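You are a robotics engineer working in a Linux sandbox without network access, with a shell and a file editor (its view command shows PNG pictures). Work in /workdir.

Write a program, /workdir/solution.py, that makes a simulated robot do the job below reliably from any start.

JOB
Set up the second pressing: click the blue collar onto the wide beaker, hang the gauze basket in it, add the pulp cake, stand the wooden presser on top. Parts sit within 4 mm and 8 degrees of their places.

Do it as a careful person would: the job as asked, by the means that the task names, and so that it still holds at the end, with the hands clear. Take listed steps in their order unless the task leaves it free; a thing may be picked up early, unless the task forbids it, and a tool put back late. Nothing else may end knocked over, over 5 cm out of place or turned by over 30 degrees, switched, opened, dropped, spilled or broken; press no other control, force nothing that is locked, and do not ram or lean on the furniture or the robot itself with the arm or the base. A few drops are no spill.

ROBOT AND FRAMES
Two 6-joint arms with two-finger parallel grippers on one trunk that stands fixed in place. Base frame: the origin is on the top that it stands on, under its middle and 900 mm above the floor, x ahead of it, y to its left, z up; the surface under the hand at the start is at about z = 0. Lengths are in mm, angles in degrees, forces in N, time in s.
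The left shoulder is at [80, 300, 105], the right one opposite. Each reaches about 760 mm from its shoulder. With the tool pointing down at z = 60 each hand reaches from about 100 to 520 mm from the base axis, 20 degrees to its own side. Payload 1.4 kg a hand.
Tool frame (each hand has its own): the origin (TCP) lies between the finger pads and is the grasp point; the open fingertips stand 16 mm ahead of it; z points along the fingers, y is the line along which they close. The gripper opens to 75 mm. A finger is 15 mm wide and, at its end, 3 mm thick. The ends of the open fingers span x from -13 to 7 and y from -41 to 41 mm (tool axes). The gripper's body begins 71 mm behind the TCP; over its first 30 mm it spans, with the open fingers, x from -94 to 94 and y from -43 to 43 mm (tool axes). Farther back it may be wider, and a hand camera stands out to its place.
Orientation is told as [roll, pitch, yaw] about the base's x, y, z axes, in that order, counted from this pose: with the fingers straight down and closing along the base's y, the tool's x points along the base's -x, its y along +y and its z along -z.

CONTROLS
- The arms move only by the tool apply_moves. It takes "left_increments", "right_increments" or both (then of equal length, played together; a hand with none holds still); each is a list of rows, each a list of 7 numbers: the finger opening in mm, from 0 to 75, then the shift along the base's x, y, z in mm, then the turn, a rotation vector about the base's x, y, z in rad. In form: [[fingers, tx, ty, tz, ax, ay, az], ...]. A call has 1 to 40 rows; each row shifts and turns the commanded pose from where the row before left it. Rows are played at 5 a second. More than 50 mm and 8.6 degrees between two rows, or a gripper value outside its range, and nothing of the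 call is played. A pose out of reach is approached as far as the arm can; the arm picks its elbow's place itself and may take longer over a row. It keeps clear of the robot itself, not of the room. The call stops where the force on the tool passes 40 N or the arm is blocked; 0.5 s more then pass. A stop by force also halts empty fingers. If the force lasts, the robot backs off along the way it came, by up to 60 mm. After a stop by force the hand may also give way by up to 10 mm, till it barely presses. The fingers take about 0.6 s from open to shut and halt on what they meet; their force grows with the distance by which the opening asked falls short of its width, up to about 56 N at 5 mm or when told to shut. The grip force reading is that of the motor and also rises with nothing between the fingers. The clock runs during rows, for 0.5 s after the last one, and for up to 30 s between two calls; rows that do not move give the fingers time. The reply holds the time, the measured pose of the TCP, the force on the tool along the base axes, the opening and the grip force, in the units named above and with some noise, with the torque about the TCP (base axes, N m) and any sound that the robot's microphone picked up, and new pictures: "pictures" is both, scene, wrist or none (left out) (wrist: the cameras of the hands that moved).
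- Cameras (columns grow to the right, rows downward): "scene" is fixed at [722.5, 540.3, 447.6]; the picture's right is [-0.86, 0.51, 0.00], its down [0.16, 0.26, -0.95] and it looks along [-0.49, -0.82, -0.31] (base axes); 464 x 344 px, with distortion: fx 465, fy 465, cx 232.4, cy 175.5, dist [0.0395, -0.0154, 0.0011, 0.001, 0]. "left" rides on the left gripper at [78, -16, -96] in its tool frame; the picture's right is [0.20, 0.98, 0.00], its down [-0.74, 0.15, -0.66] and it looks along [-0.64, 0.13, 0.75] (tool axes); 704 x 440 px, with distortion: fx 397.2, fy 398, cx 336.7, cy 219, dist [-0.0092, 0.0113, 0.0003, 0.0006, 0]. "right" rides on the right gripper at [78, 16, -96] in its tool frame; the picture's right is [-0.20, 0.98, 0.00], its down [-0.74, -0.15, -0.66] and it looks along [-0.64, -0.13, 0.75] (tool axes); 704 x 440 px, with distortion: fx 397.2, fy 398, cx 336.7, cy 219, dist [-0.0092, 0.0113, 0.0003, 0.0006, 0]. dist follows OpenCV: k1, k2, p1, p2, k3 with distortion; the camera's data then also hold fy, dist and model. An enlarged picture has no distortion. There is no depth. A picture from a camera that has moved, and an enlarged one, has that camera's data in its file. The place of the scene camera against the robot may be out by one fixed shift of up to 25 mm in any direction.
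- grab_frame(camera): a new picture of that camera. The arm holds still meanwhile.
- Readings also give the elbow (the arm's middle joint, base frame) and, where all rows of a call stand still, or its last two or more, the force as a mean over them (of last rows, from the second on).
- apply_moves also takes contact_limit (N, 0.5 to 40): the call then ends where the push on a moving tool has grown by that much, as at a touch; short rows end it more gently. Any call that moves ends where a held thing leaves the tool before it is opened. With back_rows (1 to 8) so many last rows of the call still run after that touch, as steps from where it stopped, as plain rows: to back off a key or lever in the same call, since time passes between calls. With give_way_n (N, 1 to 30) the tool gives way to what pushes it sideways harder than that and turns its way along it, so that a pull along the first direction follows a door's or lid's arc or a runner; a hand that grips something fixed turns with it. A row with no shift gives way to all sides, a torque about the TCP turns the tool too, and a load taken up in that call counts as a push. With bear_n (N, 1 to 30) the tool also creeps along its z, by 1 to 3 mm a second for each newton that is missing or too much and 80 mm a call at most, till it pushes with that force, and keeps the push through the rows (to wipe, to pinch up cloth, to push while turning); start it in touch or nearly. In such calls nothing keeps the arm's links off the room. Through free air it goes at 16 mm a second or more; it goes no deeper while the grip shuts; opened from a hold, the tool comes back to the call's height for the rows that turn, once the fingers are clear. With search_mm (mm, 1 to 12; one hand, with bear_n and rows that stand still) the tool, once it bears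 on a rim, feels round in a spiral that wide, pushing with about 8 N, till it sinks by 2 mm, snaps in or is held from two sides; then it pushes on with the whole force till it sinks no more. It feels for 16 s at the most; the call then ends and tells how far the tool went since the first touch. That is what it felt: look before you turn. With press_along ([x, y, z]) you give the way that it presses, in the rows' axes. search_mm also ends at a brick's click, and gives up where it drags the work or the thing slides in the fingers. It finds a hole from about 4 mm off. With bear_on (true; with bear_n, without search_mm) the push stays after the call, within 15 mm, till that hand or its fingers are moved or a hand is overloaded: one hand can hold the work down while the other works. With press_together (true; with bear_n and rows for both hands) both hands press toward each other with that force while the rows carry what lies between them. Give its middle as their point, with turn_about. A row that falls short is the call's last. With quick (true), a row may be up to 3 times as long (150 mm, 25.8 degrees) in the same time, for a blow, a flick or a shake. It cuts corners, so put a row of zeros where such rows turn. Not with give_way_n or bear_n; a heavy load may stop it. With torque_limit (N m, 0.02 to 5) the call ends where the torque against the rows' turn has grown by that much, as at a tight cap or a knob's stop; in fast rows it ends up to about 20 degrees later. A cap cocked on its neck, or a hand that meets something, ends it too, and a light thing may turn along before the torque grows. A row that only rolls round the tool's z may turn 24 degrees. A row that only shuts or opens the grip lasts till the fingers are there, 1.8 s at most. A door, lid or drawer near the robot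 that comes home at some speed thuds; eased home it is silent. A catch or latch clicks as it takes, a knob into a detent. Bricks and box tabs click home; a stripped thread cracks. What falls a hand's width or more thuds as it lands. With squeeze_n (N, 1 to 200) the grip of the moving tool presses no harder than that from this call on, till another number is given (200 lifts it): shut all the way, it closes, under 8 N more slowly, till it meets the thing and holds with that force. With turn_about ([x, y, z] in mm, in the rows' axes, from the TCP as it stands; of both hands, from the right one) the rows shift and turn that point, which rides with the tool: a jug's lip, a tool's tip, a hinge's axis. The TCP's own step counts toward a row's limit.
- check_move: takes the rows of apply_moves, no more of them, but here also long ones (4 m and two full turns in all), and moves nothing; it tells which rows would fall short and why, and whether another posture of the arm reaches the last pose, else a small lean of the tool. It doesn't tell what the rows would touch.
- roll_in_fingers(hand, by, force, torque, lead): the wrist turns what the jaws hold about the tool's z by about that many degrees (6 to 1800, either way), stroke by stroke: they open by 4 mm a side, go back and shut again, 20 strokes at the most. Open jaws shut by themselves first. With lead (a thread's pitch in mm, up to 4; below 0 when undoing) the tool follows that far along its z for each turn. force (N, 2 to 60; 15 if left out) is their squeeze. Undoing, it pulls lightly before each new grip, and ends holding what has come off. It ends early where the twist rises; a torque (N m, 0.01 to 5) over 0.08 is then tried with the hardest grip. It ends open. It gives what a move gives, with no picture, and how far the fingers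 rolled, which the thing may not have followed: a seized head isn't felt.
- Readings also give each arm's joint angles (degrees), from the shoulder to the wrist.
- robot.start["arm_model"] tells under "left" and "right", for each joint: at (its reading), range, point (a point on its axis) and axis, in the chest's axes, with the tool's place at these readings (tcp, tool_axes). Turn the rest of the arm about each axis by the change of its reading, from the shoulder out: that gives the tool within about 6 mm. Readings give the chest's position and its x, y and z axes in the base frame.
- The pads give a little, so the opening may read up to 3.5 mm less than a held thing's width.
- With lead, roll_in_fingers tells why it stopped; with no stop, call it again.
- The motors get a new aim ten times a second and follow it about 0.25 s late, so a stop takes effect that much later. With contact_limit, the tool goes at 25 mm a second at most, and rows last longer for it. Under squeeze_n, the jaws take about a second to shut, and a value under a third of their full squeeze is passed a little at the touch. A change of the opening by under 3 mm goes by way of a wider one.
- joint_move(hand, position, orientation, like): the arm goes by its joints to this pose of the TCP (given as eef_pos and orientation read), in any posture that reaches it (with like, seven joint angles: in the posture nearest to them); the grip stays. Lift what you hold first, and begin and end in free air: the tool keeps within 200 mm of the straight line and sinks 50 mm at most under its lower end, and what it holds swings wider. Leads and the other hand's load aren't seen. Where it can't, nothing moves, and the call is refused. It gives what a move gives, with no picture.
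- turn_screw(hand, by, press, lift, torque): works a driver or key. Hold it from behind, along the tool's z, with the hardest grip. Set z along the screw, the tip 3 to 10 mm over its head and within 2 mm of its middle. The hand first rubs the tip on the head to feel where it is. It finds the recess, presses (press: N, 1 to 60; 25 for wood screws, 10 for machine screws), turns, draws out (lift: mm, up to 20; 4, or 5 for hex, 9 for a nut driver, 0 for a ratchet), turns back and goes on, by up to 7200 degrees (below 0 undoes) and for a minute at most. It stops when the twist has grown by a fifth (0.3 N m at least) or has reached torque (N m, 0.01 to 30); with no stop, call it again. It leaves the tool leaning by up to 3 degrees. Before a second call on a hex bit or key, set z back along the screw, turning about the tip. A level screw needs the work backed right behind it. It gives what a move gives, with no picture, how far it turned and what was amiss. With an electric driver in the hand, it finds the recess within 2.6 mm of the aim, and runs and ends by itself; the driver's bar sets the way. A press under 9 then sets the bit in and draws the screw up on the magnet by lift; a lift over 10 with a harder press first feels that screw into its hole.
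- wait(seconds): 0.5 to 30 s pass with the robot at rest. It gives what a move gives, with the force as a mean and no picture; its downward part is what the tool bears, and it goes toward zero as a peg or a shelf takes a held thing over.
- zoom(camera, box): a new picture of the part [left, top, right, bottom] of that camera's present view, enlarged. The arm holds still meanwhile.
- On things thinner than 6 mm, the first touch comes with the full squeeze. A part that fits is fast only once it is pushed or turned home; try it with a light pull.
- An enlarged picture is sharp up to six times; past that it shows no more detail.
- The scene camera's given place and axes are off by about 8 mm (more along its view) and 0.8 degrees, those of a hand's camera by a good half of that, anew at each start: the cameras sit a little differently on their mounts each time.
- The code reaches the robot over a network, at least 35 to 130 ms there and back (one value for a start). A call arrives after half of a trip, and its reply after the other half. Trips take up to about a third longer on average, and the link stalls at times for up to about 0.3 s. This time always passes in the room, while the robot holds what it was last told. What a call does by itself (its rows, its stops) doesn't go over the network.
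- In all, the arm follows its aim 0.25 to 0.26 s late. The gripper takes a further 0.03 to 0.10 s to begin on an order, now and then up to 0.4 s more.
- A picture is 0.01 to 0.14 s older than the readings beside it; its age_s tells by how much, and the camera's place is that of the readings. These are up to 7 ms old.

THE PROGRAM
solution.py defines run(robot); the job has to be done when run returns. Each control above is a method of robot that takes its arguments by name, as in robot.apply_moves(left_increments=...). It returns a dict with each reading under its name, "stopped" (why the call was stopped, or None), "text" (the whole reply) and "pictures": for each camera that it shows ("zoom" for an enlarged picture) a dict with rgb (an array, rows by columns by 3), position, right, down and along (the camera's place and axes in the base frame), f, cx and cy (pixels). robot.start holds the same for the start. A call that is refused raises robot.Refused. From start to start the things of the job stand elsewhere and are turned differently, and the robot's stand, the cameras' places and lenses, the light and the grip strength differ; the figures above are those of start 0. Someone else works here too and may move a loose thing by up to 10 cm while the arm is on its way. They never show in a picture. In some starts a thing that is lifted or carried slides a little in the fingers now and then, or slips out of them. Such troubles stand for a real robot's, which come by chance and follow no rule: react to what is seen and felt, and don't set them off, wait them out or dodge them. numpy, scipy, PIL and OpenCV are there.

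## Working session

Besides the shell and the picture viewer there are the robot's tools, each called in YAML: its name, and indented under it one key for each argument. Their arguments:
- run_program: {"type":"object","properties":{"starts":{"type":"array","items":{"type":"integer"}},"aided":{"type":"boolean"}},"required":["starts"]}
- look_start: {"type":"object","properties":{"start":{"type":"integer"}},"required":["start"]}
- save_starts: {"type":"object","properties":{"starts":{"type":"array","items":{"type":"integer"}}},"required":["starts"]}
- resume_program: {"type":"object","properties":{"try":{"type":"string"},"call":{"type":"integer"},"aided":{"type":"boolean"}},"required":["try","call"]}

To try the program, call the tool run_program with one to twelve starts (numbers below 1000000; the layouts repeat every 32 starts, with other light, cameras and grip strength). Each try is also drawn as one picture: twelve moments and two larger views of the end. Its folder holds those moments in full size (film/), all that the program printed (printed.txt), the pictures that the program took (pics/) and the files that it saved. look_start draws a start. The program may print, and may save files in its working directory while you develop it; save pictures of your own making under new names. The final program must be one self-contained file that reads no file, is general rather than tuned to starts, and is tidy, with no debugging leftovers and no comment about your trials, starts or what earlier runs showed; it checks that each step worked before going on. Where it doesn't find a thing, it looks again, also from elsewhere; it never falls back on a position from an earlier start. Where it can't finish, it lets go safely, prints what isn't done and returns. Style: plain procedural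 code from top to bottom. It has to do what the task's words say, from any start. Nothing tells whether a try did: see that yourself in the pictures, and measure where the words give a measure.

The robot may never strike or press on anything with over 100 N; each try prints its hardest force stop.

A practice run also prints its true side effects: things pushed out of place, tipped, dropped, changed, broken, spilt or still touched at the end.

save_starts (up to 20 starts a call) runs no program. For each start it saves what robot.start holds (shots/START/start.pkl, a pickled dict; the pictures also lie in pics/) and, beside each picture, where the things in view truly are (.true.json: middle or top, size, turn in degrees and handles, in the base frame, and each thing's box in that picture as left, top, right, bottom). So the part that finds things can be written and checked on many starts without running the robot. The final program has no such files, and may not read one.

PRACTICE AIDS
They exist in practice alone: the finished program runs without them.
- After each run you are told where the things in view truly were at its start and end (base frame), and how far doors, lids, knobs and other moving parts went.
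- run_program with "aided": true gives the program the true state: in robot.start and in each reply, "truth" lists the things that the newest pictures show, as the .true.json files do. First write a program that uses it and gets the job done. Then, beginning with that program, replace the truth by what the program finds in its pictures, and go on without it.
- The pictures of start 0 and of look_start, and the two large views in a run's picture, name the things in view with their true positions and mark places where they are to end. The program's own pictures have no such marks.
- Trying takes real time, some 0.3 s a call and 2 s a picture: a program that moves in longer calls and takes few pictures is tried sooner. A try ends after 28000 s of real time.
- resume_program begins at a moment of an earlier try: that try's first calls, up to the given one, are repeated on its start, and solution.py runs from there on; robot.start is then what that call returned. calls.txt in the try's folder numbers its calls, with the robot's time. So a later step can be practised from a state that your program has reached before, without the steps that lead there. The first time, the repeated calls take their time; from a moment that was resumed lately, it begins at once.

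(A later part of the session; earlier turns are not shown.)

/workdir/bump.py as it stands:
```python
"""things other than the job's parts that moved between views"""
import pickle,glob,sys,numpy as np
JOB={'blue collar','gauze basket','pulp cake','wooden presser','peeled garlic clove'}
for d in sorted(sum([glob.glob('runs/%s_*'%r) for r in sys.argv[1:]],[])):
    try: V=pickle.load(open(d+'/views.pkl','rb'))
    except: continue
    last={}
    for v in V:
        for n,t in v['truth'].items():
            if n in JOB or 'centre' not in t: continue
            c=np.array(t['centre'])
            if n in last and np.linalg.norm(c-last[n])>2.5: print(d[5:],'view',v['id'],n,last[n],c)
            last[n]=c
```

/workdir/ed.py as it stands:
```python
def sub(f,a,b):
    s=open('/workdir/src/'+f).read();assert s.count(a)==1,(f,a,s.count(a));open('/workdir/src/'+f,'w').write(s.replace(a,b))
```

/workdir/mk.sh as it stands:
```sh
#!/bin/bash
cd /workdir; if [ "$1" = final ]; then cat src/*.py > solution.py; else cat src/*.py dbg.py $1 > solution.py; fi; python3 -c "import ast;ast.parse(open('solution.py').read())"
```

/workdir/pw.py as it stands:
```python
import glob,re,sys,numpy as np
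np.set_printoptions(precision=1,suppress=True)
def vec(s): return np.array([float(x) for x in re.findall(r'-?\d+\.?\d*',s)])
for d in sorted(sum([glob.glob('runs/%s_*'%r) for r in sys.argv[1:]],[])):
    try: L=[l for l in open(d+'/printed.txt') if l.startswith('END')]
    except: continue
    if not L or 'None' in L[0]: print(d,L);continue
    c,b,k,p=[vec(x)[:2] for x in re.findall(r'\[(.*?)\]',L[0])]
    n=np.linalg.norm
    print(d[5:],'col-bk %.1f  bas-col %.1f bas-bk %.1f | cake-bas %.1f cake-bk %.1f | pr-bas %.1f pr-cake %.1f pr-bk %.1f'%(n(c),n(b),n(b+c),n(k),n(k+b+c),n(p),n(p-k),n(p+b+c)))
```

```bash
cd /workdir; cat src/60_job.py
```

```text
# ---------------------------------------------------------------- moving about and looking

def above_all(cell, arm, pose):
    """The pose raised so that the hand and its load are above everything."""
    return raised(pose, max(0, safe_height(cell) - place_points(pose, carried_points(arm))[:, 2].min()))


def high_posture(cell, arm, pose):
    """A posture straight over the pose and above everything; the tool leans if it has to."""
    q, axes = solve(arm, pose)[0], pose[1]
    for _ in range(2):
        q = solve(arm, (above_all(cell, arm, (pose[0], axes))[0], pose[1]), q, lever=40)[0]
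        axes = tool_pose(arm, q)[1]
    return q


def rise(cell, arm):
    high = above_all(cell, arm, tool_pose(arm))
    if high[0][2] - tool_pose(arm)[0][2] > 5:
        glide(arm, high, 12, lever=40)


def carry(cell, arm, pose):
    """Travels to high over the pose, on a way that bends upward wherever the load would swing low."""
    way = way_to(arm, high_posture(cell, arm, pose))
    poses = tool_pose(arm, way)
    lifts = np.maximum(0, safe_height(cell) - 8 - spread_points(poses, carried_points(arm))[..., 2].min(1))
    follow(arm, solve(arm, raised(poses, lifts[:, None]), way, 40)[0])


def park(arms, opening=None):
    """Takes the arms out of the way, and sets their fingers if an opening is given."""
    for arm in arms:
        arm.grip = arm.grip if opening is None else opening
        if np.abs(arm.q - PARKED).max() > 4:
            travel(arm, PARKED)
        if abs(arm.opening - arm.grip) > 2:
            set_grip(arm, arm.grip)


def refit(view, name, pose, doubt):
    """The best fit of a part near the given pose, searching ever more widely for its edges."""
    fits = []
    for reach in (8, 16, 30):
        fits.append(fit_part(view, name, pose, doubt, reach))
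        if fits[-1]["support"] > 0.75:
            break
    return max(fits, key=lambda fit: fit["support"] * min(1, fit["seen"] / max(0.7 * fits[0]["seen"], 0.01)))


def look(arm):
    """A new picture, from which the load's place in the fingers is measured anew."""
    view = take_view(arm)
    if not arm.load:
        return view
    name, pose = arm.load[0], compose(view["tool"], arm.load[1])
    fit = refit(view, name, pose, (4, 4))
    for slide, lean in ((8, 0), (4, 15), (4, -15)):
        if fit["support"] < 0.6:
            turn = rotation(np.radians(lean) * view["tool"][1][:, 1])
            pinch = place_points(view["tool"], STEPS[name]["depth"] * UP)
            guess = pinch + turn @ (pose[0] - pinch) - slide * UP, turn @ pose[1]
            fit = max(fit, refit(view, name, guess, (6, 10)), key=lambda fit: fit["support"])
    if fit["support"] < 0.45 or arm.opening < STEPS[name]["width"][0]:
        raise Setback(f"the {name} has shifted in the fingers")
    arm.load = name, compose(invert(view["tool"]), fit["pose"])
    return hide(view, name, fit["pose"])


def look_at(cell, arm, name, near, earlier, steep=False):
    """Takes a picture of a part's place from a viewpoint that isn't among the earlier ones, and adds it to them."""
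    earlier.append(viewpoint(cell, arm, name, near, earlier, steep))
    travel(arm, earlier[-1])
    return look(arm)


def adopt(cell, view, fit):
    """Notes a new sighting of a known part; returns its pose in the eyes of this arm."""
    name, earlier = fit["name"], cell.poses[fit["name"]]
    local = compose(invert(view["tool"]), fit["pose"])
    if earlier[0][2] < 20:
        cell.moves[name] += apart(fit["pose"][0], earlier[0]) > 12
        record(cell, view, fit)
        calibrate(cell)
    pose = compose(tool_pose(view["arm"], view["q"]), local)
    (foot, axes), height = (pose, pose[0][2]) if may_lean(cell, name) else (level(pose), earlier[0][2])
    if not fit.get("handle"):
        axes = swing(earlier[1][:, 2], axes[:, 2]) @ earlier[1]
    set_pose(cell, name, (np.r_[foot[:2], height], axes))
    return foot, axes


def sight(cell, arm, name, near):
    """Looks for a part around its known place, until two sightings agree; returns whether it was seen."""
    viewpoints = []
    cell.lost.add(name)
    while len(viewpoints) < 4:
        expected = cell.poses[name][0]
        view = look_at(cell, arm, name, near, viewpoints, steep=may_lean(cell, name) and len(viewpoints) > 1)
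        fits = [fit for fit in detect(past_stack(cell, view, name), name, expected, 130, (4, 2))
                if convincing(cell, fit, expected[2], 14)
                or fit["score"] > 0.6 and np.linalg.norm(fit["pose"][0] - expected) < 20]
        fits = level_or_aslant(cell, view, name, expected * [1, 1, 0], fits)
        agreed = fits and apart(adopt(cell, view, fits[0])[0], expected) < 15
        if agreed and (fits[0]["handle"] or "handle" not in PARTS[name] or name in cell.stack):
            break
    return name not in cell.lost


def over(cell, arm, name):
    """A posture from which the hand looks down on a part."""
    foot = cell.poses[name][0]
    axes = about_z(heading(foot - arm.points[0])) @ rotation([0, -0.3, 0]) @ TOOL_DOWN
    return high_posture(cell, arm, (foot, axes))


def find(cell, name):
    """Looks for a lost part: around its last place, then all over the counter."""
    cell.sightings = [sighting for sighting in cell.sightings if sighting["stand"][0] != name]  # they may be false
    calibrate(cell)
    if name in cell.poses:
        park(cell.arms)
        cell.worker = min(cell.arms, key=lambda arm: abs(apart(arm.points[0], cell.poses[name][0]) - 250))
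        sight(cell, cell.worker, name, over(cell, cell.worker, name))
    for postures in (SURVEY, WIDER_SURVEY):
        if name in cell.lost:
            park(cell.arms)
            views = [view for arm in cell.arms for view in views_from(arm, postures)]
            search(cell, name, views)
            if name == "basket" and name in cell.lost and stand_up(cell, views):
                raise Setback("it had fallen over")
    if name in cell.lost:
        raise DeadEnd(f"the {name} is nowhere to be seen")


# ---------------------------------------------------------------- handling a part

def pick(cell, plan):
    arm, name, step = plan.arm, plan.name, STEPS[plan.name]
    arm.heard = ""
    cell.fruitless.append(plan)  # until the fingers have got hold of the part

    def grasp(pose, lift=0):
        return grasp_pose(name, place_points(pose, lift * UP), plan.pick_yaw, plan.pitch, plan.side, lean_of(pose))

    if plan.start[0][2] < 20:
        far_end = grasp_pose(name, plan.base + step["entry"] * UP, plan.put_yaw, plan.pitch, plan.side)
        for wanted, place, pose in ((step["onto"], plan.base, far_end), (name, plan.start[0], grasp(plan.start))):
            if not sight(cell, arm, wanted, high_posture(cell, arm, pose)) or apart(cell.poses[wanted][0], place) > 15:
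                raise Setback(f"the {wanted} isn't where it was")
        if angle_between(cell.poses[name][1][:, 0], plan.start[1][:, 0]) > 20:
            raise Setback(f"the {name}'s handle points another way")
    hover = grasp(cell.poses[name], hover_height(name))
    travel(arm, high_posture(cell, arm, hover))
    glide(arm, hover, 14)
    view = take_view(arm)
    if cell.poses[name][0][2] < 20:
        view = past_stack(cell, view, name)
    elif step["onto"] == "basket":
        view = hide(view, "basket", cell.poses["basket"], see_inside=True)
    fit = refit(view, name, cell.poses[name], (4, 5) if name in cell.handled else (1.5, 1))
    if fit["support"] < 0.5 or fit["seen"] < 0.25:
        cell.lost.add(name)
        raise Setback(f"the {name} isn't under the hand")
    pose = adopt(cell, view, fit)
    glide(arm, grasp(pose, hover_height(name) - 10), 5)
    glide(arm, grasp(pose, 8), 6)
    creep(arm, np.zeros(3), grasp(pose)[0], 5)
    set_grip(arm, 0, squeeze_n=step["squeeze"])
    cell.moves[name] += 1
    cell.handled.add(name)
    if not step["width"][0] < arm.opening < step["width"][1]:
        set_grip(arm, step["opening"])
        raise Setback(f"the fingers missed the {name}")
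    del cell.poses[name]
    arm.load = name, compose(invert(tool_pose(arm)), pose)
    cell.free_spot, cell.fruitless = (pose[0], plan.pick_yaw), []
    glide(arm, raised(tool_pose(arm), 18), 5)
    if pose[0][2] < 20:
        glide(arm, raised(grasp(pose), max(18, OVERHANG - height_of(name))), 10)
        cell.free_spot = pose[0] + swerve(cell, arm), plan.pick_yaw
    rise(cell, arm)


def swerve(cell, arm):
    """Takes the load out from under whatever overhangs it; returns the shift."""
    position, axes = tool_pose(arm)
    shifts = np.vstack([np.zeros(3), *(circle(radius, 0, 12) for radius in (12, 24, 36, 50))])
    gaps = clearance(spread_points((position + shifts, axes), carried_points(arm)), obstacles(cell, arm, cell.poses))
    misses = solve(arm, (position + shifts, np.tile(axes, (len(shifts), 1, 1))), np.tile(arm.q, (len(shifts), 1)))[1]
    best = shifts[np.argmin(crowding(gaps, 15) + np.linalg.norm(shifts, axis=1) / 5 + misses)]
    if best.any():
        glide(arm, (position + best, axes), 6)
    return best


def holding(arm, foot, yaw):
    """The tool's pose at this heading in which its load is level, with its foot at the given place."""
    upright = swing(arm.load[1][1][:, 2], UP)
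    axes = about_z(yaw + 90 - heading(upright[:, 1])) @ upright
    return foot - axes @ arm.load[1][0], axes


def seat_of(cell, name, base=None):
    """Where a part's foot belongs, given the foot of the part that it goes onto (or its known place).

    The parts under it have some play, so it goes in between their middles.
    """
    base = cell.poses[STEPS[name]["onto"]][0] if base is None else base
    return base + STEPS[name]["seat"] * UP + np.mean(cell.middles, 0)


def line_up(cell, plan):
    """Holds the load level over its target, seeing both in one picture; returns whether the target showed."""
    arm, step = plan.arm, STEPS[plan.name]
    onto, shown = step["onto"], False
    plan.base = cell.poses[onto][0] + np.mean(cell.middles, 0)
    for gap in (25, 16):
        glide(arm, holding(arm, plan.base + (step["entry"] + gap) * UP, plan.put_yaw), 8)
        fit = refit(look(arm), onto, cell.poses[onto], LEVEL)
        if fit["support"] > 0.55 and apart(fit["pose"][0], cell.poses[onto][0]) < 10:
            plan.base, shown = fit["pose"][0] + np.mean(cell.middles, 0), True
    return shown


def cake_release_height(arm):
    """How low the cake can go in the basket before the fingers, opened a little, would meet the rim."""
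    points = (finger_points(arm.opening + 5, 2) - arm.load[1][0]) @ tool_pose(arm)[1].T
    return height_of("basket") - points[apart(points, 0) > 34.5, 2].min()


def lower(plan):
    """Lowers the lined-up load to where it is let go; returns whether it got there."""
    arm, step, foot = plan.arm, STEPS[plan.name], plan.arm.load[1][0]
    glide(arm, holding(arm, plan.base + (step["entry"] + 11) * UP, plan.put_yaw), 4)
    home_in(arm, foot, plan.base + (step["entry"] + 5) * UP)
    if plan.name == "cake":
        way = home_in(arm, foot, plan.base + cake_release_height(arm) * UP)
    else:
        way = creep(arm, foot, plan.base + (step["seat"] - 1) * UP, 4 if plan.name == "collar" else 7)
    for _ in range(3):
        if plan.name == "collar" and not clicked(arm):
            glide(arm, raised(tool_pose(arm), -5), 3)
    relax(arm)
    return clicked(arm) if plan.name == "collar" else way[2] > -8


def clicked(arm):
    return "snap" in arm.heard or "click" in arm.heard


def unload(cell, arm):
    """Notes that the load is out of the hand and somewhere under it; returns whether that is on the stack."""
    name, pose = arm.load[0], compose(tool_pose(arm), arm.load[1])
    seat = seat_of(cell, name)
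    on_stack = apart(pose[0], seat) < 70
    highest = seat[2] - STEPS[name]["seat"] + STEPS[name]["entry"]  # a part that is dropped may stay on the rim
    cell.poses[name], arm.load = level(pose, np.clip(pose[0][2], seat[2], highest) if on_stack else 0), None
    if not on_stack:
        cell.lost.add(name)
    return on_stack


def let_go(cell, arm):
    name = arm.load[0]
    set_grip(arm, arm.opening + 5 if name == "cake" else STEPS[name]["opening"])
    if unload(cell, arm) and name == "cake":
        set_grip(arm, 40)  # away from the basket's wall
    glide(arm, raised(tool_pose(arm), 35), 7)
    rise(cell, arm)


def put(cell, plan):
    arm, name, step = plan.arm, plan.name, STEPS[plan.name]
    onto, confirmed = step["onto"], False
    for _ in range(5):
        rise(cell, arm)
        carry(cell, arm, holding(arm, cell.poses[onto][0] + (step["entry"] + 25) * UP, plan.put_yaw))
        if line_up(cell, plan) or confirmed:
            cell.moves[onto] += 1
            if lower(plan):
                let_go(cell, arm)
                return
            glide(arm, raised(tool_pose(arm), 25), 5)
        rise(cell, arm)
        confirmed = sight(cell, arm, onto, arm.q)
        if not confirmed:
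            raise Setback(f"the {onto} isn't where it was")
        if apart(cell.poses[onto][0], plan.base) > 15:
            plan = plan_transfer(cell, name, held=plan)
    raise Setback(f"the {name} won't go home")


def withdraw(cell):
    """Sets down what the working hand still holds, and lifts it above everything."""
    arm = cell.worker
    if arm.load:
        play(arm, np.zeros((15, 6)))  # time for empty fingers to shut
        if arm.opening < EMPTY or arm.squeeze < 3:
            unload(cell, arm)
        elif arm.load[0] == "collar" and clicked(arm):
            let_go(cell, arm)
        else:
            foot, yaw = cell.free_spot
            rise(cell, arm)
            carry(cell, arm, holding(arm, foot, yaw))
            glide(arm, holding(arm, foot + 25 * UP, yaw))
            creep(arm, arm.load[1][0], foot, 6)
            relax(arm)
            let_go(cell, arm)
    rise(cell, arm)


def seat_errors(cell, arm, name, viewpoints):
    """One look at a part on the stack: its way from its place and its tilt, or None if it doesn't show there."""
    onto = STEPS[name]["onto"]
    view = look_at(cell, arm, "collar" if name == "collar" else "basket", arm.q, viewpoints, steep=name != "collar")
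    base = cell.poses[onto]
    if onto == "basket":
        fit = refit(view, onto, base, LEVEL)
        if fit["support"] < 0.5:
            cell.lost.add(onto)
            raise Setback("the basket isn't where it was")
        adopt(cell, view, fit)
        view, base = hide(view, onto, fit["pose"], see_inside=True), fit["pose"]
    seat = seat_of(cell, name, base[0])
    span, doubt = 25 if onto == "basket" else 120, (0.3, 0.3) if name == "cake" else (6, 6)
    fits = [fit for fit in detect(view, name, seat, span, doubt)
            if abs(fit["pose"][0][2] - seat[2]) < 20 and fit["score"] > 0.8 * (name == "basket")]
    fits = level_or_aslant(cell, view, name, seat, fits)
    if fits:
        position, axes = fits[0]["pose"]
        if name == "basket":
            collar = refit(hide(view, name, fits[0]["pose"]), onto, base, LEVEL)
            seat = seat_of(cell, name, collar["pose"][0]) if collar["support"] > 0.6 else seat
        set_pose(cell, name, (position, axes if fits[0]["handle"] else level(cell.poses[name])[1]))
        return np.r_[position - seat, np.degrees(axes[:2, 2])]


def in_place(cell, name, leeway):
    """Whether a part that was let go over the stack sits in its place. If it isn't there at all, it is lost."""
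    arm, step, viewpoints, errors = cell.worker, STEPS[name], [], []
    arm.grip = 0
    for _ in range(3):
        error = seat_errors(cell, arm, name, viewpoints)
        if error is None:
            continue
        errors.append(error)
        error = np.median(errors, 0)
        cell.poses[name] = seat_of(cell, name) + error[:3], cell.poses[name][1]
        margin = step["doubt"] * (len(errors) == 1)
        if (np.hypot(*error[:2]) < step["off"] + leeway - margin and abs(error[2]) < 7
                and np.hypot(*error[3:]) < 4.5 + leeway and (name != "collar" or clicked(arm))):
            return True
    if not errors:
        cell.poses[name] = level(cell.poses[name], 0)
        cell.lost.add(name)
    return False


def add_to_stack(cell, name):
    onto, seat = STEPS[name]["onto"], seat_of(cell, name)
    offset = (cell.poses[name][0] - cell.poses[onto][0]) * [1, 1, 0]
    if name != "collar":
        cell.middles.append(-offset if name == "basket" else offset)  # all are counted from the basket's
    cell.stack.append(name)
    set_pose(cell, name, level(cell.poses[onto if onto == "basket" else name], seat[2]))


def stand_up(cell, views):
    """If these pictures show the basket on its side, pushes it back onto its foot by the top of its rim."""
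    score, pose = max(map(spot_tipped, views), key=lambda match: match[0])
    if score < 0.25:
        return False
    cell.poses["basket"], toward = pose, heading(pose[1][:, 2])

    def tips(ahead, height):
        return pose[0] * [1, 1, 0] + ahead * direction(toward) + height * UP

    park(cell.arms, 36)
    plan = plan_touch(cell, "basket", tips(*RIGHTING_PATH[1]), toward + np.array([0, 180]))
    arm = cell.worker = plan.arm
    view = look_at(cell, arm, "basket", over(cell, arm, "basket"), [], steep=True)
    fits = [refit(view, "basket", guess, (2, 3)) for guess in (pose, spot_tipped(view)[1])]
    fit = max(fits, key=lambda fit: fit["support"])
    if fit["support"] < 0.55 or apart(fit["pose"][0], pose[0]) > 30 or plan.cost > 100:
        return False
    pose, toward = fit["pose"], heading(fit["pose"][1][:, 2])
    path = [(tips(*spot) - plan.axes @ FINGERTIP, plan.axes) for spot in RIGHTING_PATH]
    travel(arm, high_posture(cell, arm, path[0]))
    for waypoint in path:
        glide(arm, waypoint, 4)
    cell.poses["basket"] = level((tips(-28, 0), pose[1]))
    return True


def nudge(cell):
    """Drags the cake to the middle of the basket, with the tips of the shut fingers on its top."""
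    park(cell.arms, 0)
    top = cell.poses["cake"][0] * [1, 1, 0] + (cell.poses["basket"][0][2] + CAKE_TOP) * UP
    way_home = (seat_of(cell, "cake") - top) * [1, 1, 0]
    plan = plan_touch(cell, "cake", top, YAWS)
    arm = cell.worker = plan.arm
    above = top + 43 * UP - plan.axes @ FINGERTIP, plan.axes
    travel(arm, high_posture(cell, arm, above))
    glide(arm, above)
    fit = refit(take_view(arm), "basket", cell.poses["basket"], LEVEL)
    if fit["support"] < 0.5:
        raise Setback("the basket isn't under the hand")
    top = top + fit["pose"][0] - cell.poses["basket"][0]
    home_in(arm, FINGERTIP, top + 8 * UP)
    creep(arm, FINGERTIP, top - 12 * UP, 3, push_limit=2)
    # The cake trails the fingers a little, and their lean shoves it ahead.
    goal = tool_pose(arm)[0] + way_home + 1.2 * unit(way_home) - 4 * plan.axes[:, 2]
    for _ in range(8):
        position, axes = tool_pose(arm)
        way = (goal - position) * [1, 1, 0]
        if np.linalg.norm(way) < 1.2:
            break
        glide(arm, (position + unit(way) * min(np.linalg.norm(way), 4), axes), 4)
    relax(arm)
    glide(arm, raised(tool_pose(arm), 40), 7)


# ---------------------------------------------------------------- the job

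def do_step(cell, name):
    """Puts one part in its place, starting over after each setback."""
    onto, leeway = STEPS[name]["onto"], 0.0
    for _ in range(ATTEMPTS):
        try:
            withdraw(cell)
            if onto in cell.lost:
                find(cell, onto)
            if name in cell.poses and cell.poses[name][0][2] > 20:
                if in_place(cell, name, leeway):
                    add_to_stack(cell, name)
                    return
                leeway = min(leeway + 0.2, 1.2)
                if name == "cake" and name not in cell.lost:
                    nudge(cell)
                    continue
            if name in cell.lost:
                find(cell, name)
            park(cell.arms, STEPS[name]["opening"])
            plan = plan_transfer(cell, name)
            cell.worker = plan.arm
            pick(cell, plan)
            put(cell, plan)
        except Setback as why:
            print(f"Trying the {name} again: {why}.")
    raise DeadEnd(f"the {name} didn't get to its place in {ATTEMPTS} tries")


def run(robot):
    arms = [make_arm(robot, hand) for hand in HANDS]
    cell = SimpleNamespace(
        arms=arms, worker=arms[0],
        poses={}, clutter=[],  # where the parts and the tall things around them were last seen
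        lost={"beaker", *STEPS}, handled=set(),
        stack=["beaker"], middles=[np.zeros(3)],  # the parts in place, and how their middles lie to each other
        sightings=[], moves=dict.fromkeys(PARTS, 0),  # sightings belong together while the part's count stays the same
        free_spot=None, fruitless=[])  # where a load can be set down again; the plans that led to no grasp
    try:
        survey(cell)
        for name in STEPS:
            do_step(cell, name)
        print("The second pressing is set up.")
    except (Setback, DeadEnd) as why:
        print(f"Giving up: {why}. Not in place:", ", ".join(name for name in STEPS if name not in cell.stack))
    for _ in range(3):
        try:
            withdraw(cell)
            park(cell.arms)
            return
        except Setback as why:
            print(f"Stopped while clearing the hands: {why}.")
```

```bash
cd /workdir; cp -r src src_old8; ./mk.sh; cat sm.sh
```

```text
#!/bin/bash
# sm.sh RUN : one summary per start
for d in runs/$1_start*; do echo "== ${d#runs/} $(grep -c '^ *view' $d/printed.txt)v $(grep '^done' $d/printed.txt) costs $(grep -E '^ *plan ' $d/printed.txt | awk '{printf "%s%s ",substr($2,1,1),($3=="cost"?$4:"n"$3)}')"; grep -E "^END|DROP|stand_up|Trying|CRASH|Giving|Stopped while|Error|DIP" $d/printed.txt | sed 's/  */ /g; s/\[ /[/g; s/; the commanded pose is now the measured one//' | grep -v "test drop" | cut -c1-170; done
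```

run_program:
  starts: [265,266,270,272,273,274,275,276]
  aided: true

```text
start 265: the program ran to its end; ended at 392 s after 240 calls; force stops 0; side effects: none; picture: runs/051_start265/film.png
truly, at the start (base frame, mm): wide steel beaker middle [228.0, -185.0, 40.0], turned -90.0 degrees; gauze basket middle [211.0, -354.0, 30.0], turned -94.0 degrees; pulp cake middle [383.0, -283.0, 15.0], turned -88.0 degrees; wooden presser middle [345.0, -155.0, 39.0], turned -90.0 degrees; blue collar middle [135.0, -9.0, 8.0], turned 93.0 degrees; steel saucer middle [383.0, -283.0, 4.0], turned -88.0 degrees; square bowl middle [341.0, 217.0, 32.0], turned -78.0 degrees; steel tumbler middle [344.0, -387.0, 53.0], turned -90.0 degrees; mixer speed dial middle [524.0, -256.0, 89.0], turned to -0.0 degrees (shut 0.0, open 105.0); square plate middle [296.0, 256.0, 8.0], turned -85.0 degrees; teaspoon middle [500.0, 365.0, 7.0], turned -6.0 degrees; mixer cord middle [497.0, -423.0, 18.0]; chilli paste bowl middle [235.0, 197.0, 18.0], turned -90.0 degrees; mixer grinder middle [628.0, -302.0, 100.0], turned -132.0 degrees; coconut pulp middle [511.0, 60.0, 67.0]; steel pot middle [513.0, 61.0, 50.0], turned -90.0 degrees
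truly, at the end (base frame, mm): wide steel beaker middle [228.0, -185.0, 40.0], turned -90.0 degrees; gauze basket middle [206.0, -214.0, 75.0], turned -128.0 degrees; wooden presser middle [229.0, -187.0, 114.0], turned -165.0 degrees; blue collar middle [228.0, -152.0, 78.0], turned 91.0 degrees; steel tumbler middle [344.0, -387.0, 53.0], turned -90.0 degrees; square bowl middle [341.0, 217.0, 32.0], turned -78.0 degrees; square plate middle [296.0, 256.0, 8.0], turned -85.0 degrees; chilli paste bowl middle [235.0, 197.0, 18.0], turned -90.0 degrees; steel saucer middle [383.0, -283.0, 4.0], turned -88.0 degrees; mixer speed dial middle [524.0, -256.0, 89.0], turned to -0.0 degrees (shut 0.0, open 105.0); garlic bowl middle [220.0, -530.0, 12.0], turned -90.0 degrees; mixer cord middle [497.0, -423.0, 18.0]; teaspoon middle [500.0, 365.0, 7.0], turned -6.0 degrees; strainer middle [447.0, 6.0, 76.0], turned -139.0 degrees; mixer reset button middle [590.0, -196.0, 86.0], slid to -0.0 (shut 0.0, open 3.0); coconut pulp middle [511.0, 60.0, 67.0]
truly, parts that move: mixer speed dial turns from 0 (shut) to 105 (open) degrees: -0 at the start, -0 to -0 on the way, -0 at the end; kitchen scale tare button slides from 0 (shut) to 2 (open) mm: -0 at the start, -0 to -0 on the way, -0 at the end; mixer reset button slides from 0 (shut) to 3 (open) mm: -0 at the start, -0 to -0 on the way, -0 at the end; mixer coupler turns from 0 (shut) to 360 (open) degrees: -0 at the start, -0 to -0 on the way, -0 at the end; top right counter unit drawer slides from 0 (shut) to 475 (open) mm: 0 at the start, 0 to 0 on the way, 0 at the end; socket switch turns from -8 (shut) to 8 (open) degrees: 8 at the start, 8 to 8 on the way, 8 at the end

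start 266: the program ran to its end; ended at 423 s after 260 calls; force stops 0; side effects: none; picture: runs/051_start266/film.png
truly, at the start (base frame, mm): wide steel beaker middle [228.0, 15.0, 40.0], turned -90.0 degrees; gauze basket middle [165.0, -159.0, 30.0], turned -98.0 degrees; pulp cake middle [379.0, -52.0, 15.0], turned -87.0 degrees; wooden presser middle [345.0, 45.0, 39.0], turned -90.0 degrees; blue collar middle [238.0, 193.0, 8.0], turned 16.0 degrees; strainer middle [445.0, 206.0, 76.0], turned -140.0 degrees; coconut pulp middle [510.0, 259.0, 67.0]; steel tumbler middle [344.0, -187.0, 53.0], turned -90.0 degrees; steel pot middle [513.0, 261.0, 50.0], turned -90.0 degrees; mixer cord middle [497.0, -223.0, 18.0]; square bowl middle [341.0, 417.0, 32.0], turned -78.0 degrees; kitchen scale tare button middle [545.0, -364.0, 19.0], slid to -0.0 (shut 0.0, open 2.0); garlic bowl middle [220.0, -330.0, 12.0], turned -90.0 degrees; chilli paste bowl middle [235.0, 397.0, 18.0], turned -90.0 degrees; square plate middle [296.0, 456.0, 8.0], turned -85.0 degrees; steel saucer middle [379.0, -52.0, 4.0], turned -87.0 degrees
truly, at the end (base frame, mm): wide steel beaker middle [228.0, 15.0, 40.0], turned -90.0 degrees; gauze basket middle [196.0, 3.0, 75.0], turned -159.0 degrees; pulp cake middle [227.0, 15.0, 62.0], turned -146.0 degrees; wooden presser middle [228.0, 14.0, 114.0], turned -138.0 degrees; blue collar middle [219.0, 46.0, 78.0], turned 106.0 degrees; garlic bowl middle [220.0, -330.0, 12.0], turned -90.0 degrees; steel tumbler middle [344.0, -187.0, 53.0], turned -90.0 degrees; chilli paste bowl middle [235.0, 397.0, 18.0], turned -90.0 degrees; square bowl middle [341.0, 417.0, 32.0], turned -78.0 degrees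; socket switch middle [182.0, -580.0, 209.0], turned to 8.0 degrees (shut -8.0, open 8.0); strainer middle [445.0, 206.0, 76.0], turned -140.0 degrees; square plate middle [296.0, 456.0, 8.0], turned -85.0 degrees; coconut pulp middle [510.0, 259.0, 67.0]; steel pot middle [513.0, 261.0, 50.0], turned -90.0 degrees; mixer cord middle [497.0, -223.0, 18.0]; steel saucer middle [379.0, -52.0, 4.0], turned -87.0 degrees
truly, parts that move: kitchen scale tare button slides from 0 (shut) to 2 (open) mm: -0 at the start, -0 to -0 on the way, -0 at the end; mixer speed dial turns from 0 (shut) to 105 (open) degrees: -0 at the start, -0 to -0 on the way, -0 at the end; mixer reset button slides from 0 (shut) to 3 (open) mm: -0 at the start, -0 to -0 on the way, -0 at the end; socket switch turns from -8 (shut) to 8 (open) degrees: 8 at the start, 8 to 8 on the way, 8 at the end

start 270: the program ran to its end; ended at 447 s after 273 calls; force stops 0; side effects: none; picture: runs/051_start270/film.png
truly, at the start (base frame, mm): wide steel beaker middle [228.0, 15.0, 40.0], turned -90.0 degrees; gauze basket middle [183.0, -173.0, 30.0], turned -103.0 degrees; pulp cake middle [375.0, -50.0, 15.0], turned -89.0 degrees; wooden presser middle [345.0, 45.0, 39.0], turned -90.0 degrees; blue collar middle [240.0, 205.0, 8.0], turned -143.0 degrees; strainer middle [446.0, 206.0, 76.0], turned -140.0 degrees; coconut pulp middle [512.0, 259.0, 67.0]; steel tumbler middle [344.0, -187.0, 53.0], turned -90.0 degrees; steel pot middle [513.0, 261.0, 50.0], turned -90.0 degrees; mixer cord middle [497.0, -223.0, 18.0]; square bowl middle [341.0, 417.0, 32.0], turned -78.0 degrees; kitchen scale tare button middle [545.0, -364.0, 19.0], slid to -0.0 (shut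 0.0, open 2.0); garlic bowl middle [220.0, -330.0, 12.0], turned -90.0 degrees; chilli paste bowl middle [235.0, 397.0, 18.0], turned -90.0 degrees; square plate middle [296.0, 456.0, 8.0], turned -85.0 degrees; steel saucer middle [375.0, -50.0, 4.0], turned -89.0 degrees
truly, at the end (base frame, mm): wide steel beaker middle [228.0, 15.0, 40.0], turned -90.0 degrees; gauze basket middle [241.0, -18.0, 75.0], turned -71.0 degrees; wooden presser middle [228.0, 16.0, 114.0], turned -135.0 degrees; blue collar middle [199.0, 0.0, 78.0], turned -152.0 degrees; garlic bowl middle [220.0, -330.0, 12.0], turned -90.0 degrees; steel tumbler middle [344.0, -187.0, 53.0], turned -90.0 degrees; chilli paste bowl middle [235.0, 397.0, 18.0], turned -90.0 degrees; mixer plug middle [260.0, -573.0, 210.0], turned -180.0 degrees; square bowl middle [341.0, 417.0, 32.0], turned -78.0 degrees; socket switch middle [182.0, -580.0, 209.0], turned to 8.0 degrees (shut -8.0, open 8.0); strainer middle [446.0, 206.0, 76.0], turned -140.0 degrees; square plate middle [296.0, 456.0, 8.0], turned -85.0 degrees; coconut pulp middle [512.0, 259.0, 67.0]; steel pot middle [513.0, 261.0, 50.0], turned -90.0 degrees; mixer cord middle [497.0, -223.0, 18.0]; steel saucer middle [376.0, -49.0, 4.0], turned -89.0 degrees
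truly, parts that move: kitchen scale tare button slides from 0 (shut) to 2 (open) mm: -0 at the start, -0 to -0 on the way, -0 at the end; mixer reset button slides from 0 (shut) to 3 (open) mm: -0 at the start, -0 to -0 on the way, -0 at the end; mixer speed dial turns from 0 (shut) to 105 (open) degrees: -0 at the start, -0 to -0 on the way, -0 at the end; mixer coupler turns from 0 (shut) to 360 (open) degrees: -0 at the start, -0 to -0 on the way, -0 at the end; socket switch turns from -8 (shut) to 8 (open) degrees: 8 at the start, 8 to 8 on the way, 8 at the end

start 272: the program ran to its end; ended at 468 s after 277 calls; force stops 0; side effects: none; picture: runs/051_start272/film.png
truly, at the start (base frame, mm): wide steel beaker middle [228.0, 65.0, 40.0], turned -90.0 degrees; gauze basket middle [177.0, -118.0, 30.0], turned 109.0 degrees; pulp cake middle [355.0, -18.0, 15.0], turned -84.0 degrees; wooden presser middle [345.0, 95.0, 39.0], turned -90.0 degrees; blue collar middle [231.0, 270.0, 8.0], turned -155.0 degrees; strainer middle [447.0, 257.0, 76.0], turned -139.0 degrees; coconut pulp middle [512.0, 310.0, 67.0]; steel pot middle [513.0, 311.0, 50.0], turned -90.0 degrees; steel tumbler middle [344.0, -137.0, 53.0], turned -90.0 degrees; kitchen scale tare button middle [545.0, -314.0, 19.0], slid to -0.0 (shut 0.0, open 2.0); mixer cord middle [497.0, -173.0, 18.0]; square bowl middle [341.0, 467.0, 32.0], turned -78.0 degrees; garlic bowl middle [220.0, -280.0, 12.0], turned -90.0 degrees; kitchen scale middle [600.0, -400.0, 9.0], turned 180.0 degrees; square plate middle [296.0, 506.0, 8.0], turned -85.0 degrees; mixer plug middle [260.0, -523.0, 210.0], turned -180.0 degrees
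truly, at the end (base frame, mm): wide steel beaker middle [228.0, 65.0, 40.0], turned -90.0 degrees; gauze basket middle [206.0, 37.0, 75.0], turned -129.0 degrees; wooden presser middle [227.0, 66.0, 114.0], turned -120.0 degrees; blue collar middle [211.0, 93.0, 78.0], turned 121.0 degrees; mixer plug middle [260.0, -523.0, 210.0], turned -180.0 degrees; garlic bowl middle [220.0, -280.0, 12.0], turned -90.0 degrees; strainer middle [447.0, 257.0, 76.0], turned -139.0 degrees; steel tumbler middle [344.0, -137.0, 53.0], turned -90.0 degrees; square bowl middle [341.0, 467.0, 32.0], turned -78.0 degrees; coconut pulp middle [512.0, 310.0, 67.0]; steel pot middle [513.0, 311.0, 50.0], turned -90.0 degrees; mixer cord middle [497.0, -173.0, 18.0]; kitchen scale tare button middle [545.0, -314.0, 19.0], slid to -0.0 (shut 0.0, open 2.0); steel saucer middle [355.0, -18.0, 4.0], turned -84.0 degrees; mixer speed dial middle [524.0, -6.0, 89.0], turned to -0.0 degrees (shut 0.0, open 105.0)
truly, parts that move: kitchen scale tare button slides from 0 (shut) to 2 (open) mm: -0 at the start, -0 to -0 on the way, -0 at the end; socket switch turns from -8 (shut) to 8 (open) degrees: 8 at the start, 8 to 8 on the way, 8 at the end; mixer reset button slides from 0 (shut) to 3 (open) mm: -0 at the start, -0 to -0 on the way, -0 at the end; mixer speed dial turns from 0 (shut) to 105 (open) degrees: -0 at the start, -0 to -0 on the way, -0 at the end

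start 273: the program ran to its end; ended at 418 s after 254 calls; force stops 0; side effects: none; picture: runs/051_start273/film.png
truly, at the start (base frame, mm): wide steel beaker middle [228.0, 65.0, 40.0], turned -90.0 degrees; gauze basket middle [197.0, -121.0, 30.0], turned -89.0 degrees; pulp cake middle [375.0, -23.0, 15.0], turned -90.0 degrees; wooden presser middle [345.0, 95.0, 39.0], turned -90.0 degrees; blue collar middle [266.0, 249.0, 8.0], turned 32.0 degrees; strainer middle [447.0, 257.0, 76.0], turned -139.0 degrees; coconut pulp middle [511.0, 311.0, 67.0]; steel pot middle [513.0, 311.0, 50.0], turned -90.0 degrees; steel tumbler middle [344.0, -137.0, 53.0], turned -90.0 degrees; kitchen scale tare button middle [545.0, -314.0, 19.0], slid to -0.0 (shut 0.0, open 2.0); mixer cord middle [497.0, -173.0, 18.0]; peeled garlic clove middle [230.0, -281.0, 8.0]; square bowl middle [341.0, 467.0, 32.0], turned -78.0 degrees; garlic bowl middle [220.0, -280.0, 12.0], turned -90.0 degrees; peeled garlic clove middle [210.0, -278.0, 8.0]; chilli paste bowl middle [235.0, 447.0, 18.0], turned -90.0 degrees
truly, at the end (base frame, mm): wide steel beaker middle [228.0, 65.0, 40.0], turned -90.0 degrees; gauze basket middle [214.0, 32.0, 75.0], turned -115.0 degrees; wooden presser middle [228.0, 65.0, 114.0], turned -120.0 degrees; blue collar middle [240.0, 35.0, 78.0], turned -68.0 degrees; mixer plug middle [260.0, -523.0, 210.0], turned -180.0 degrees; peeled garlic clove middle [230.0, -281.0, 8.0]; garlic bowl middle [220.0, -280.0, 12.0], turned -90.0 degrees; peeled garlic clove middle [210.0, -278.0, 8.0]; steel tumbler middle [344.0, -137.0, 53.0], turned -90.0 degrees; strainer middle [447.0, 257.0, 76.0], turned -139.0 degrees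; chilli paste bowl middle [235.0, 447.0, 18.0], turned -90.0 degrees; square bowl middle [341.0, 467.0, 32.0], turned -78.0 degrees; coconut pulp middle [511.0, 311.0, 67.0]; square plate middle [296.0, 506.0, 8.0], turned -85.0 degrees; steel pot middle [513.0, 311.0, 50.0], turned -90.0 degrees; mixer cord middle [497.0, -173.0, 18.0]
truly, parts that move: kitchen scale tare button slides from 0 (shut) to 2 (open) mm: -0 at the start, -0 to -0 on the way, -0 at the end; mixer speed dial turns from 0 (shut) to 105 (open) degrees: -0 at the start, -0 to -0 on the way, -0 at the end; mixer coupler turns from 0 (shut) to 360 (open) degrees: -0 at the start, -0 to -0 on the way, -0 at the end; top right counter unit drawer slides from 0 (shut) to 475 (open) mm: 0 at the start, 0 to 0 on the way, 0 at the end; mixer reset button slides from 0 (shut) to 3 (open) mm: -0 at the start, -0 to -0 on the way, -0 at the end; socket switch turns from -8 (shut) to 8 (open) degrees: 8 at the start, 8 to 8 on the way, 8 at the end

start 274: the program ran to its end; ended at 424 s after 259 calls; force stops 0; side effects: none; picture: runs/051_start274/film.png
truly, at the start (base frame, mm): wide steel beaker middle [228.0, -285.0, 40.0], turned -90.0 degrees; gauze basket middle [158.0, -456.0, 30.0], turned -113.0 degrees; pulp cake middle [369.0, -373.0, 15.0], turned -86.0 degrees; wooden presser middle [345.0, -255.0, 39.0], turned -90.0 degrees; blue collar middle [165.0, -134.0, 8.0], turned -8.0 degrees; mixer speed dial middle [524.0, -356.0, 89.0], turned to -0.0 degrees (shut 0.0, open 105.0); steel saucer middle [369.0, -373.0, 4.0], turned -86.0 degrees; teaspoon middle [500.0, 265.0, 7.0], turned -6.0 degrees; mixer reset button middle [590.0, -296.0, 86.0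], slid to -0.0 (shut 0.0, open 3.0); square bowl middle [341.0, 117.0, 32.0], turned -78.0 degrees; square plate middle [296.0, 156.0, 8.0], turned -85.0 degrees; steel tumbler middle [344.0, -487.0, 53.0], turned -90.0 degrees; strainer middle [447.0, -94.0, 76.0], turned -139.0 degrees; mixer grinder middle [628.0, -402.0, 100.0], turned -132.0 degrees; mixer coupler middle [628.0, -402.0, 184.0], turned to -0.0 degrees (shut 0.0, open 360.0); mixer cord middle [497.0, -523.0, 18.0]
truly, at the end (base frame, mm): wide steel beaker middle [228.0, -285.0, 40.0], turned -90.0 degrees; gauze basket middle [214.0, -317.0, 75.0], turned -112.0 degrees; wooden presser middle [226.0, -285.0, 114.0], turned 166.0 degrees; blue collar middle [241.0, -315.0, 78.0], turned -66.0 degrees; steel saucer middle [369.0, -373.0, 4.0], turned -86.0 degrees; steel tumbler middle [344.0, -487.0, 53.0], turned -90.0 degrees; square plate middle [296.0, 156.0, 8.0], turned -85.0 degrees; square bowl middle [341.0, 117.0, 32.0], turned -78.0 degrees; chilli paste bowl middle [235.0, 97.0, 18.0], turned -90.0 degrees; mixer speed dial middle [524.0, -356.0, 89.0], turned to -0.0 degrees (shut 0.0, open 105.0); strainer middle [447.0, -94.0, 76.0], turned -139.0 degrees; mixer reset button middle [590.0, -296.0, 86.0], slid to -0.0 (shut 0.0, open 3.0); mixer coupler middle [628.0, -402.0, 184.0], turned to -0.0 degrees (shut 0.0, open 360.0); mixer cord middle [497.0, -523.0, 18.0]; peeled garlic clove middle [210.0, -628.0, 8.0]; garlic bowl middle [220.0, -630.0, 12.0], turned -90.0 degrees
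truly, parts that move: mixer speed dial turns from 0 (shut) to 105 (open) degrees: -0 at the start, -0 to -0 on the way, -0 at the end; mixer reset button slides from 0 (shut) to 3 (open) mm: -0 at the start, -0 to -0 on the way, -0 at the end; mixer coupler turns from 0 (shut) to 360 (open) degrees: -0 at the start, -0 to -0 on the way, -0 at the end; kitchen scale tare button slides from 0 (shut) to 2 (open) mm: -0 at the start, -0 to -0 on the way, -0 at the end; socket switch turns from -8 (shut) to 8 (open) degrees: 8 at the start, 8 to 8 on the way, 8 at the end

start 275: the program ran to its end; ended at 497 s after 274 calls; force stops 0; side effects: none; picture: runs/051_start275/film.png
truly, at the start (base frame, mm): wide steel beaker middle [228.0, -285.0, 40.0], turned -90.0 degrees; gauze basket middle [182.0, -476.0, 30.0], turned 74.0 degrees; pulp cake middle [384.0, -360.0, 15.0], turned -94.0 degrees; wooden presser middle [345.0, -255.0, 39.0], turned -90.0 degrees; blue collar middle [174.0, -73.0, 8.0], turned 18.0 degrees; steel saucer middle [384.0, -360.0, 4.0], turned -94.0 degrees; mixer speed dial middle [524.0, -356.0, 89.0], turned to -0.0 degrees (shut 0.0, open 105.0); teaspoon middle [500.0, 265.0, 7.0], turned -6.0 degrees; mixer reset button middle [590.0, -296.0, 86.0], slid to -0.0 (shut 0.0, open 3.0); square bowl middle [341.0, 117.0, 32.0], turned -78.0 degrees; square plate middle [296.0, 156.0, 8.0], turned -85.0 degrees; steel tumbler middle [344.0, -487.0, 53.0], turned -90.0 degrees; strainer middle [447.0, -94.0, 76.0], turned -139.0 degrees; mixer grinder middle [628.0, -402.0, 100.0], turned -132.0 degrees; mixer coupler middle [628.0, -402.0, 184.0], turned to -0.0 degrees (shut 0.0, open 360.0); mixer cord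 middle [497.0, -523.0, 18.0]
truly, at the end (base frame, mm): wide steel beaker middle [228.0, -285.0, 40.0], turned -90.0 degrees; gauze basket middle [201.0, -260.0, 75.0], turned 136.0 degrees; wooden presser middle [226.0, -285.0, 114.0], turned -60.0 degrees; blue collar middle [252.0, -307.0, 78.0], turned -43.0 degrees; square plate middle [296.0, 156.0, 8.0], turned -85.0 degrees; steel tumbler middle [344.0, -487.0, 53.0], turned -90.0 degrees; steel saucer middle [384.0, -360.0, 4.0], turned -94.0 degrees; square bowl middle [341.0, 117.0, 32.0], turned -78.0 degrees; chilli paste bowl middle [235.0, 97.0, 18.0], turned -90.0 degrees; mixer speed dial middle [524.0, -356.0, 89.0], turned to -0.0 degrees (shut 0.0, open 105.0); strainer middle [447.0, -94.0, 76.0], turned -139.0 degrees; mixer reset button middle [590.0, -296.0, 86.0], slid to -0.0 (shut 0.0, open 3.0); mixer coupler middle [628.0, -402.0, 184.0], turned to -0.0 degrees (shut 0.0, open 360.0); mixer cord middle [497.0, -523.0, 18.0]; peeled garlic clove middle [210.0, -628.0, 8.0]; garlic bowl middle [220.0, -630.0, 12.0], turned -90.0 degrees
truly, parts that move: mixer speed dial turns from 0 (shut) to 105 (open) degrees: -0 at the start, -0 to -0 on the way, -0 at the end; mixer reset button slides from 0 (shut) to 3 (open) mm: -0 at the start, -0 to -0 on the way, -0 at the end; mixer coupler turns from 0 (shut) to 360 (open) degrees: -0 at the start, -0 to -0 on the way, -0 at the end

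start 276: the program ran to its end; ended at 376 s after 229 calls; force stops 0; side effects: none; picture: runs/051_start276/film.png
truly, at the start (base frame, mm): wide steel beaker middle [228.0, 15.0, 40.0], turned -90.0 degrees; gauze basket middle [214.0, -149.0, 30.0], turned -85.0 degrees; pulp cake middle [380.0, -75.0, 15.0], turned -87.0 degrees; wooden presser middle [345.0, 45.0, 39.0], turned -90.0 degrees; blue collar middle [189.0, 190.0, 8.0], turned -91.0 degrees; strainer middle [447.0, 206.0, 76.0], turned -139.0 degrees; coconut pulp middle [511.0, 260.0, 67.0]; steel tumbler middle [344.0, -187.0, 53.0], turned -90.0 degrees; steel pot middle [513.0, 261.0, 50.0], turned -90.0 degrees; mixer cord middle [497.0, -223.0, 18.0]; square bowl middle [341.0, 417.0, 32.0], turned -78.0 degrees; kitchen scale tare button middle [545.0, -364.0, 19.0], slid to -0.0 (shut 0.0, open 2.0); garlic bowl middle [220.0, -330.0, 12.0], turned -90.0 degrees; chilli paste bowl middle [235.0, 397.0, 18.0], turned -90.0 degrees; square plate middle [296.0, 456.0, 8.0], turned -85.0 degrees; steel saucer middle [380.0, -75.0, 4.0], turned -87.0 degrees
truly, at the end (base frame, mm): wide steel beaker middle [228.0, 15.0, 40.0], turned -90.0 degrees; gauze basket middle [219.0, -20.0, 75.0], turned -102.0 degrees; pulp cake middle [227.0, 15.0, 62.0], turned -28.0 degrees; wooden presser middle [227.0, 15.0, 114.0], turned -135.0 degrees; blue collar middle [206.0, 39.0, 78.0], turned 132.0 degrees; peeled garlic clove middle [230.0, -331.0, 8.0]; garlic bowl middle [220.0, -330.0, 12.0], turned -90.0 degrees; peeled garlic clove middle [210.0, -328.0, 8.0]; steel tumbler middle [344.0, -187.0, 53.0], turned -90.0 degrees; chilli paste bowl middle [235.0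, 397.0, 18.0], turned -90.0 degrees; square bowl middle [341.0, 417.0, 32.0], turned -78.0 degrees; socket switch middle [182.0, -580.0, 209.0], turned to 8.0 degrees (shut -8.0, open 8.0); strainer middle [447.0, 206.0, 76.0], turned -139.0 degrees; square plate middle [296.0, 456.0, 8.0], turned -85.0 degrees; coconut pulp middle [511.0, 260.0, 67.0]; mixer cord middle [497.0, -223.0, 18.0]
truly, parts that move: kitchen scale tare button slides from 0 (shut) to 2 (open) mm: -0 at the start, -0 to -0 on the way, -0 at the end; socket switch turns from -8 (shut) to 8 (open) degrees: 8 at the start, 8 to 8 on the way, 8 at the end; mixer speed dial turns from 0 (shut) to 105 (open) degrees: -0 at the start, -0 to -0 on the way, -0 at the end; mixer reset button slides from 0 (shut) to 3 (open) mm: -0 at the start, -0 to -0 on the way, -0 at the end
```

```bash
cd /workdir; ./sm.sh 051; python3 bump.py 051 2>&1 | tail -20; python3 pw.py 051 2>&1 | tail -20
```

```text
== 051_start265 30v done 689 cpu 61 MB 363 costs r6.3 r14.3 r6.0 rn3.16 r11.3 
END collar [0.6 0.5 0. ] t0; basket [-0.7 -1.5 0. ] t0; cake [0.1 1. 0. ] t0; presser [1.1 -1. 0. ] t0;
== 051_start266 35v done 737 cpu 63 MB 366 costs l15.9 r3.1 r10.3 ln1.2 r15.1 
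END collar [-0. -0.2 0. ] t0; basket [1.2 1. 0. ] t0; cake [-2.1 -0.7 0. ] t0; presser [-1.1 -1.7 0. ] t0;
== 051_start270 37v done 795 cpu 67 MB 375 costs l5.8 r3.7 r11.8 r11.3 r15.1 l3.6 
Trying the cake again: stopped in row 6 (right hand): the held thing left the tool.
END collar [-0.3 0.3 0. ] t0; basket [1.7 0.3 0. ] t0; cake [-0.4 -1.6 0. ] t0; presser [-1.4 0.4 0. ] t0;
== 051_start272 36v done 820 cpu 95 MB 353 costs l5.1 l10.8 l19.3 r7.2 r9.8 ln0.09 l16.5 
Trying the collar again: the fingers missed the collar.
Trying the collar again: the collar isn't where it was.
END collar [-0.3 0.1 0. ] t0; basket [0.6 -0.6 0. ] t0; cake [0.7 0.4 0. ] t0; presser [-1.3 1.4 0. ] t0;
== 051_start273 34v done 709 cpu 64 MB 362 costs l19.1 l40.1 r4.7 r14.6 ln0.11 l16.8 
Trying the collar again: the collar isn't under the hand.
END collar [-0.2 0.1 0. ] t0; basket [1.2 -1. 0. ] t0; cake [-0. -0.2 0. ] t0; presser [-1. 0.8 0. ] t0;
== 051_start274 34v done 729 cpu 64 MB 361 costs r16.3 r8.9 r10.4 r13.0 rn12.2 r12.6 
Trying the basket again: the basket's handle points another way.
END collar [-0.2 -0.3 0. ] t0; basket [-0.5 1.2 0. ] t0; cake [1.7 -0.9 0. ] t0; presser [-1.3 -0.9 0. ] t0;
== 051_start275 43v done 859 cpu 98 MB 453 costs r8.4 r36.1 r61.2 r1.0 r20.6 r16.5 
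Trying the collar again: the collar isn't under the hand.
Trying the collar again: stopped in row 4 (right hand): the held thing left the tool.
END collar [0.2 0.2 0. ] t0; basket [-1.7 0.2 0. ] t0; cake [1.5 0.7 0. ] t0; presser [-0.5 -0.3 0. ] t0;
== 051_start276 30v done 676 cpu 60 MB 371 costs l17.3 r2.0 r7.4 r14.6 
END collar [-0.3 -0.2 0. ] t0; basket [-1.4 -0.1 0. ] t0; cake [0.6 0.3 0. ] t0; presser [0.6 0.3 0. ] t0;
051_start265 col-bk 0.8  bas-col 1.7 bas-bk 1.0 | cake-bas 1.0 cake-bk 0.0 | pr-bas 1.5 pr-cake 2.2 pr-bk 2.2
051_start266 col-bk 0.2  bas-col 1.6 bas-bk 1.4 | cake-bas 2.2 cake-bk 0.9 | pr-bas 2.0 pr-cake 1.4 pr-bk 0.9
051_start270 col-bk 0.4  bas-col 1.7 bas-bk 1.5 | cake-bas 1.6 cake-bk 1.4 | pr-bas 1.5 pr-cake 2.2 pr-bk 1.0
051_start272 col-bk 0.3  bas-col 0.8 bas-bk 0.6 | cake-bas 0.8 cake-bk 1.0 | pr-bas 1.9 pr-cake 2.2 pr-bk 1.3
051_start273 col-bk 0.2  bas-col 1.6 bas-bk 1.3 | cake-bas 0.2 cake-bk 1.5 | pr-bas 1.3 pr-cake 1.4 pr-bk 0.1
051_start274 col-bk 0.4  bas-col 1.3 bas-bk 1.1 | cake-bas 1.9 cake-bk 1.0 | pr-bas 1.6 pr-cake 3.0 pr-bk 2.0
051_start275 col-bk 0.3  bas-col 1.7 bas-bk 1.6 | cake-bas 1.7 cake-bk 1.1 | pr-bas 0.6 pr-cake 2.2 pr-bk 2.0
051_start276 col-bk 0.4  bas-col 1.4 bas-bk 1.7 | cake-bas 0.7 cake-bk 1.1 | pr-bas 0.7 pr-cake 0.0 pr-bk 1.1
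```

```bash
cd /workdir; python3 - <<'E'
from ed import sub
sub('60_job.py', "    except (Setback, DeadEnd) as why:\n", "    except (Setback, DeadEnd, robot.Refused) as why:\n")
sub('60_job.py', """        except Setback as why:
            print(f"Stopped while clearing""", """        except (Setback, robot.Refused) as why:
            print(f"Stopped while clearing""")
E
./mk.sh final; awk 'length>120' solution.py; grep -n -i -E "truth|dbg|debug|open\(|pickle|start [0-9]|run [0-9]" solution.py; python3 -m pyflakes solution.py 2>&1 | head; python3 - <<'E'
import ast,re,collections
src=open('/workdir/solution.py').read()
t=ast.parse(src)
names=[n.name for n in t.body if isinstance(n,(ast.FunctionDef,ast.ClassDef))]
for n in t.body:
    if isinstance(n,ast.Assign):
        for x in ast.walk(n.targets[0]):
            if isinstance(x,ast.Name): names.append(x.id)
print([n for n in names if len(re.findall(r'\b'+n+r'\b',src))<2], [n for n,c in collections.Counter(names).items() if c>1])
E
wc solution.py; cp solution.py final_v3.py; tail -25 solution.py
```

```text
python3.13: No module named pyflakes
['run'] []
 1624 10157 79278 solution.py


def run(robot):
    arms = [make_arm(robot, hand) for hand in HANDS]
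    cell = SimpleNamespace(
        arms=arms, worker=arms[0],
        poses={}, clutter=[],  # where the parts and the tall things around them were last seen
        lost={"beaker", *STEPS}, handled=set(),
        stack=["beaker"], middles=[np.zeros(3)],  # the parts in place, and how their middles lie to each other
        sightings=[], moves=dict.fromkeys(PARTS, 0),  # sightings belong together while the part's count stays the same
        free_spot=None, fruitless=[])  # where a load can be set down again; the plans that led to no grasp
    try:
        survey(cell)
        for name in STEPS:
            do_step(cell, name)
        print("The second pressing is set up.")
    except (Setback, DeadEnd, robot.Refused) as why:
        print(f"Giving up: {why}. Not in place:", ", ".join(name for name in STEPS if name not in cell.stack))
    for _ in range(3):
        try:
            withdraw(cell)
            park(cell.arms)
            return
        except (Setback, robot.Refused) as why:
            print(f"Stopped while clearing the hands: {why}.")
```

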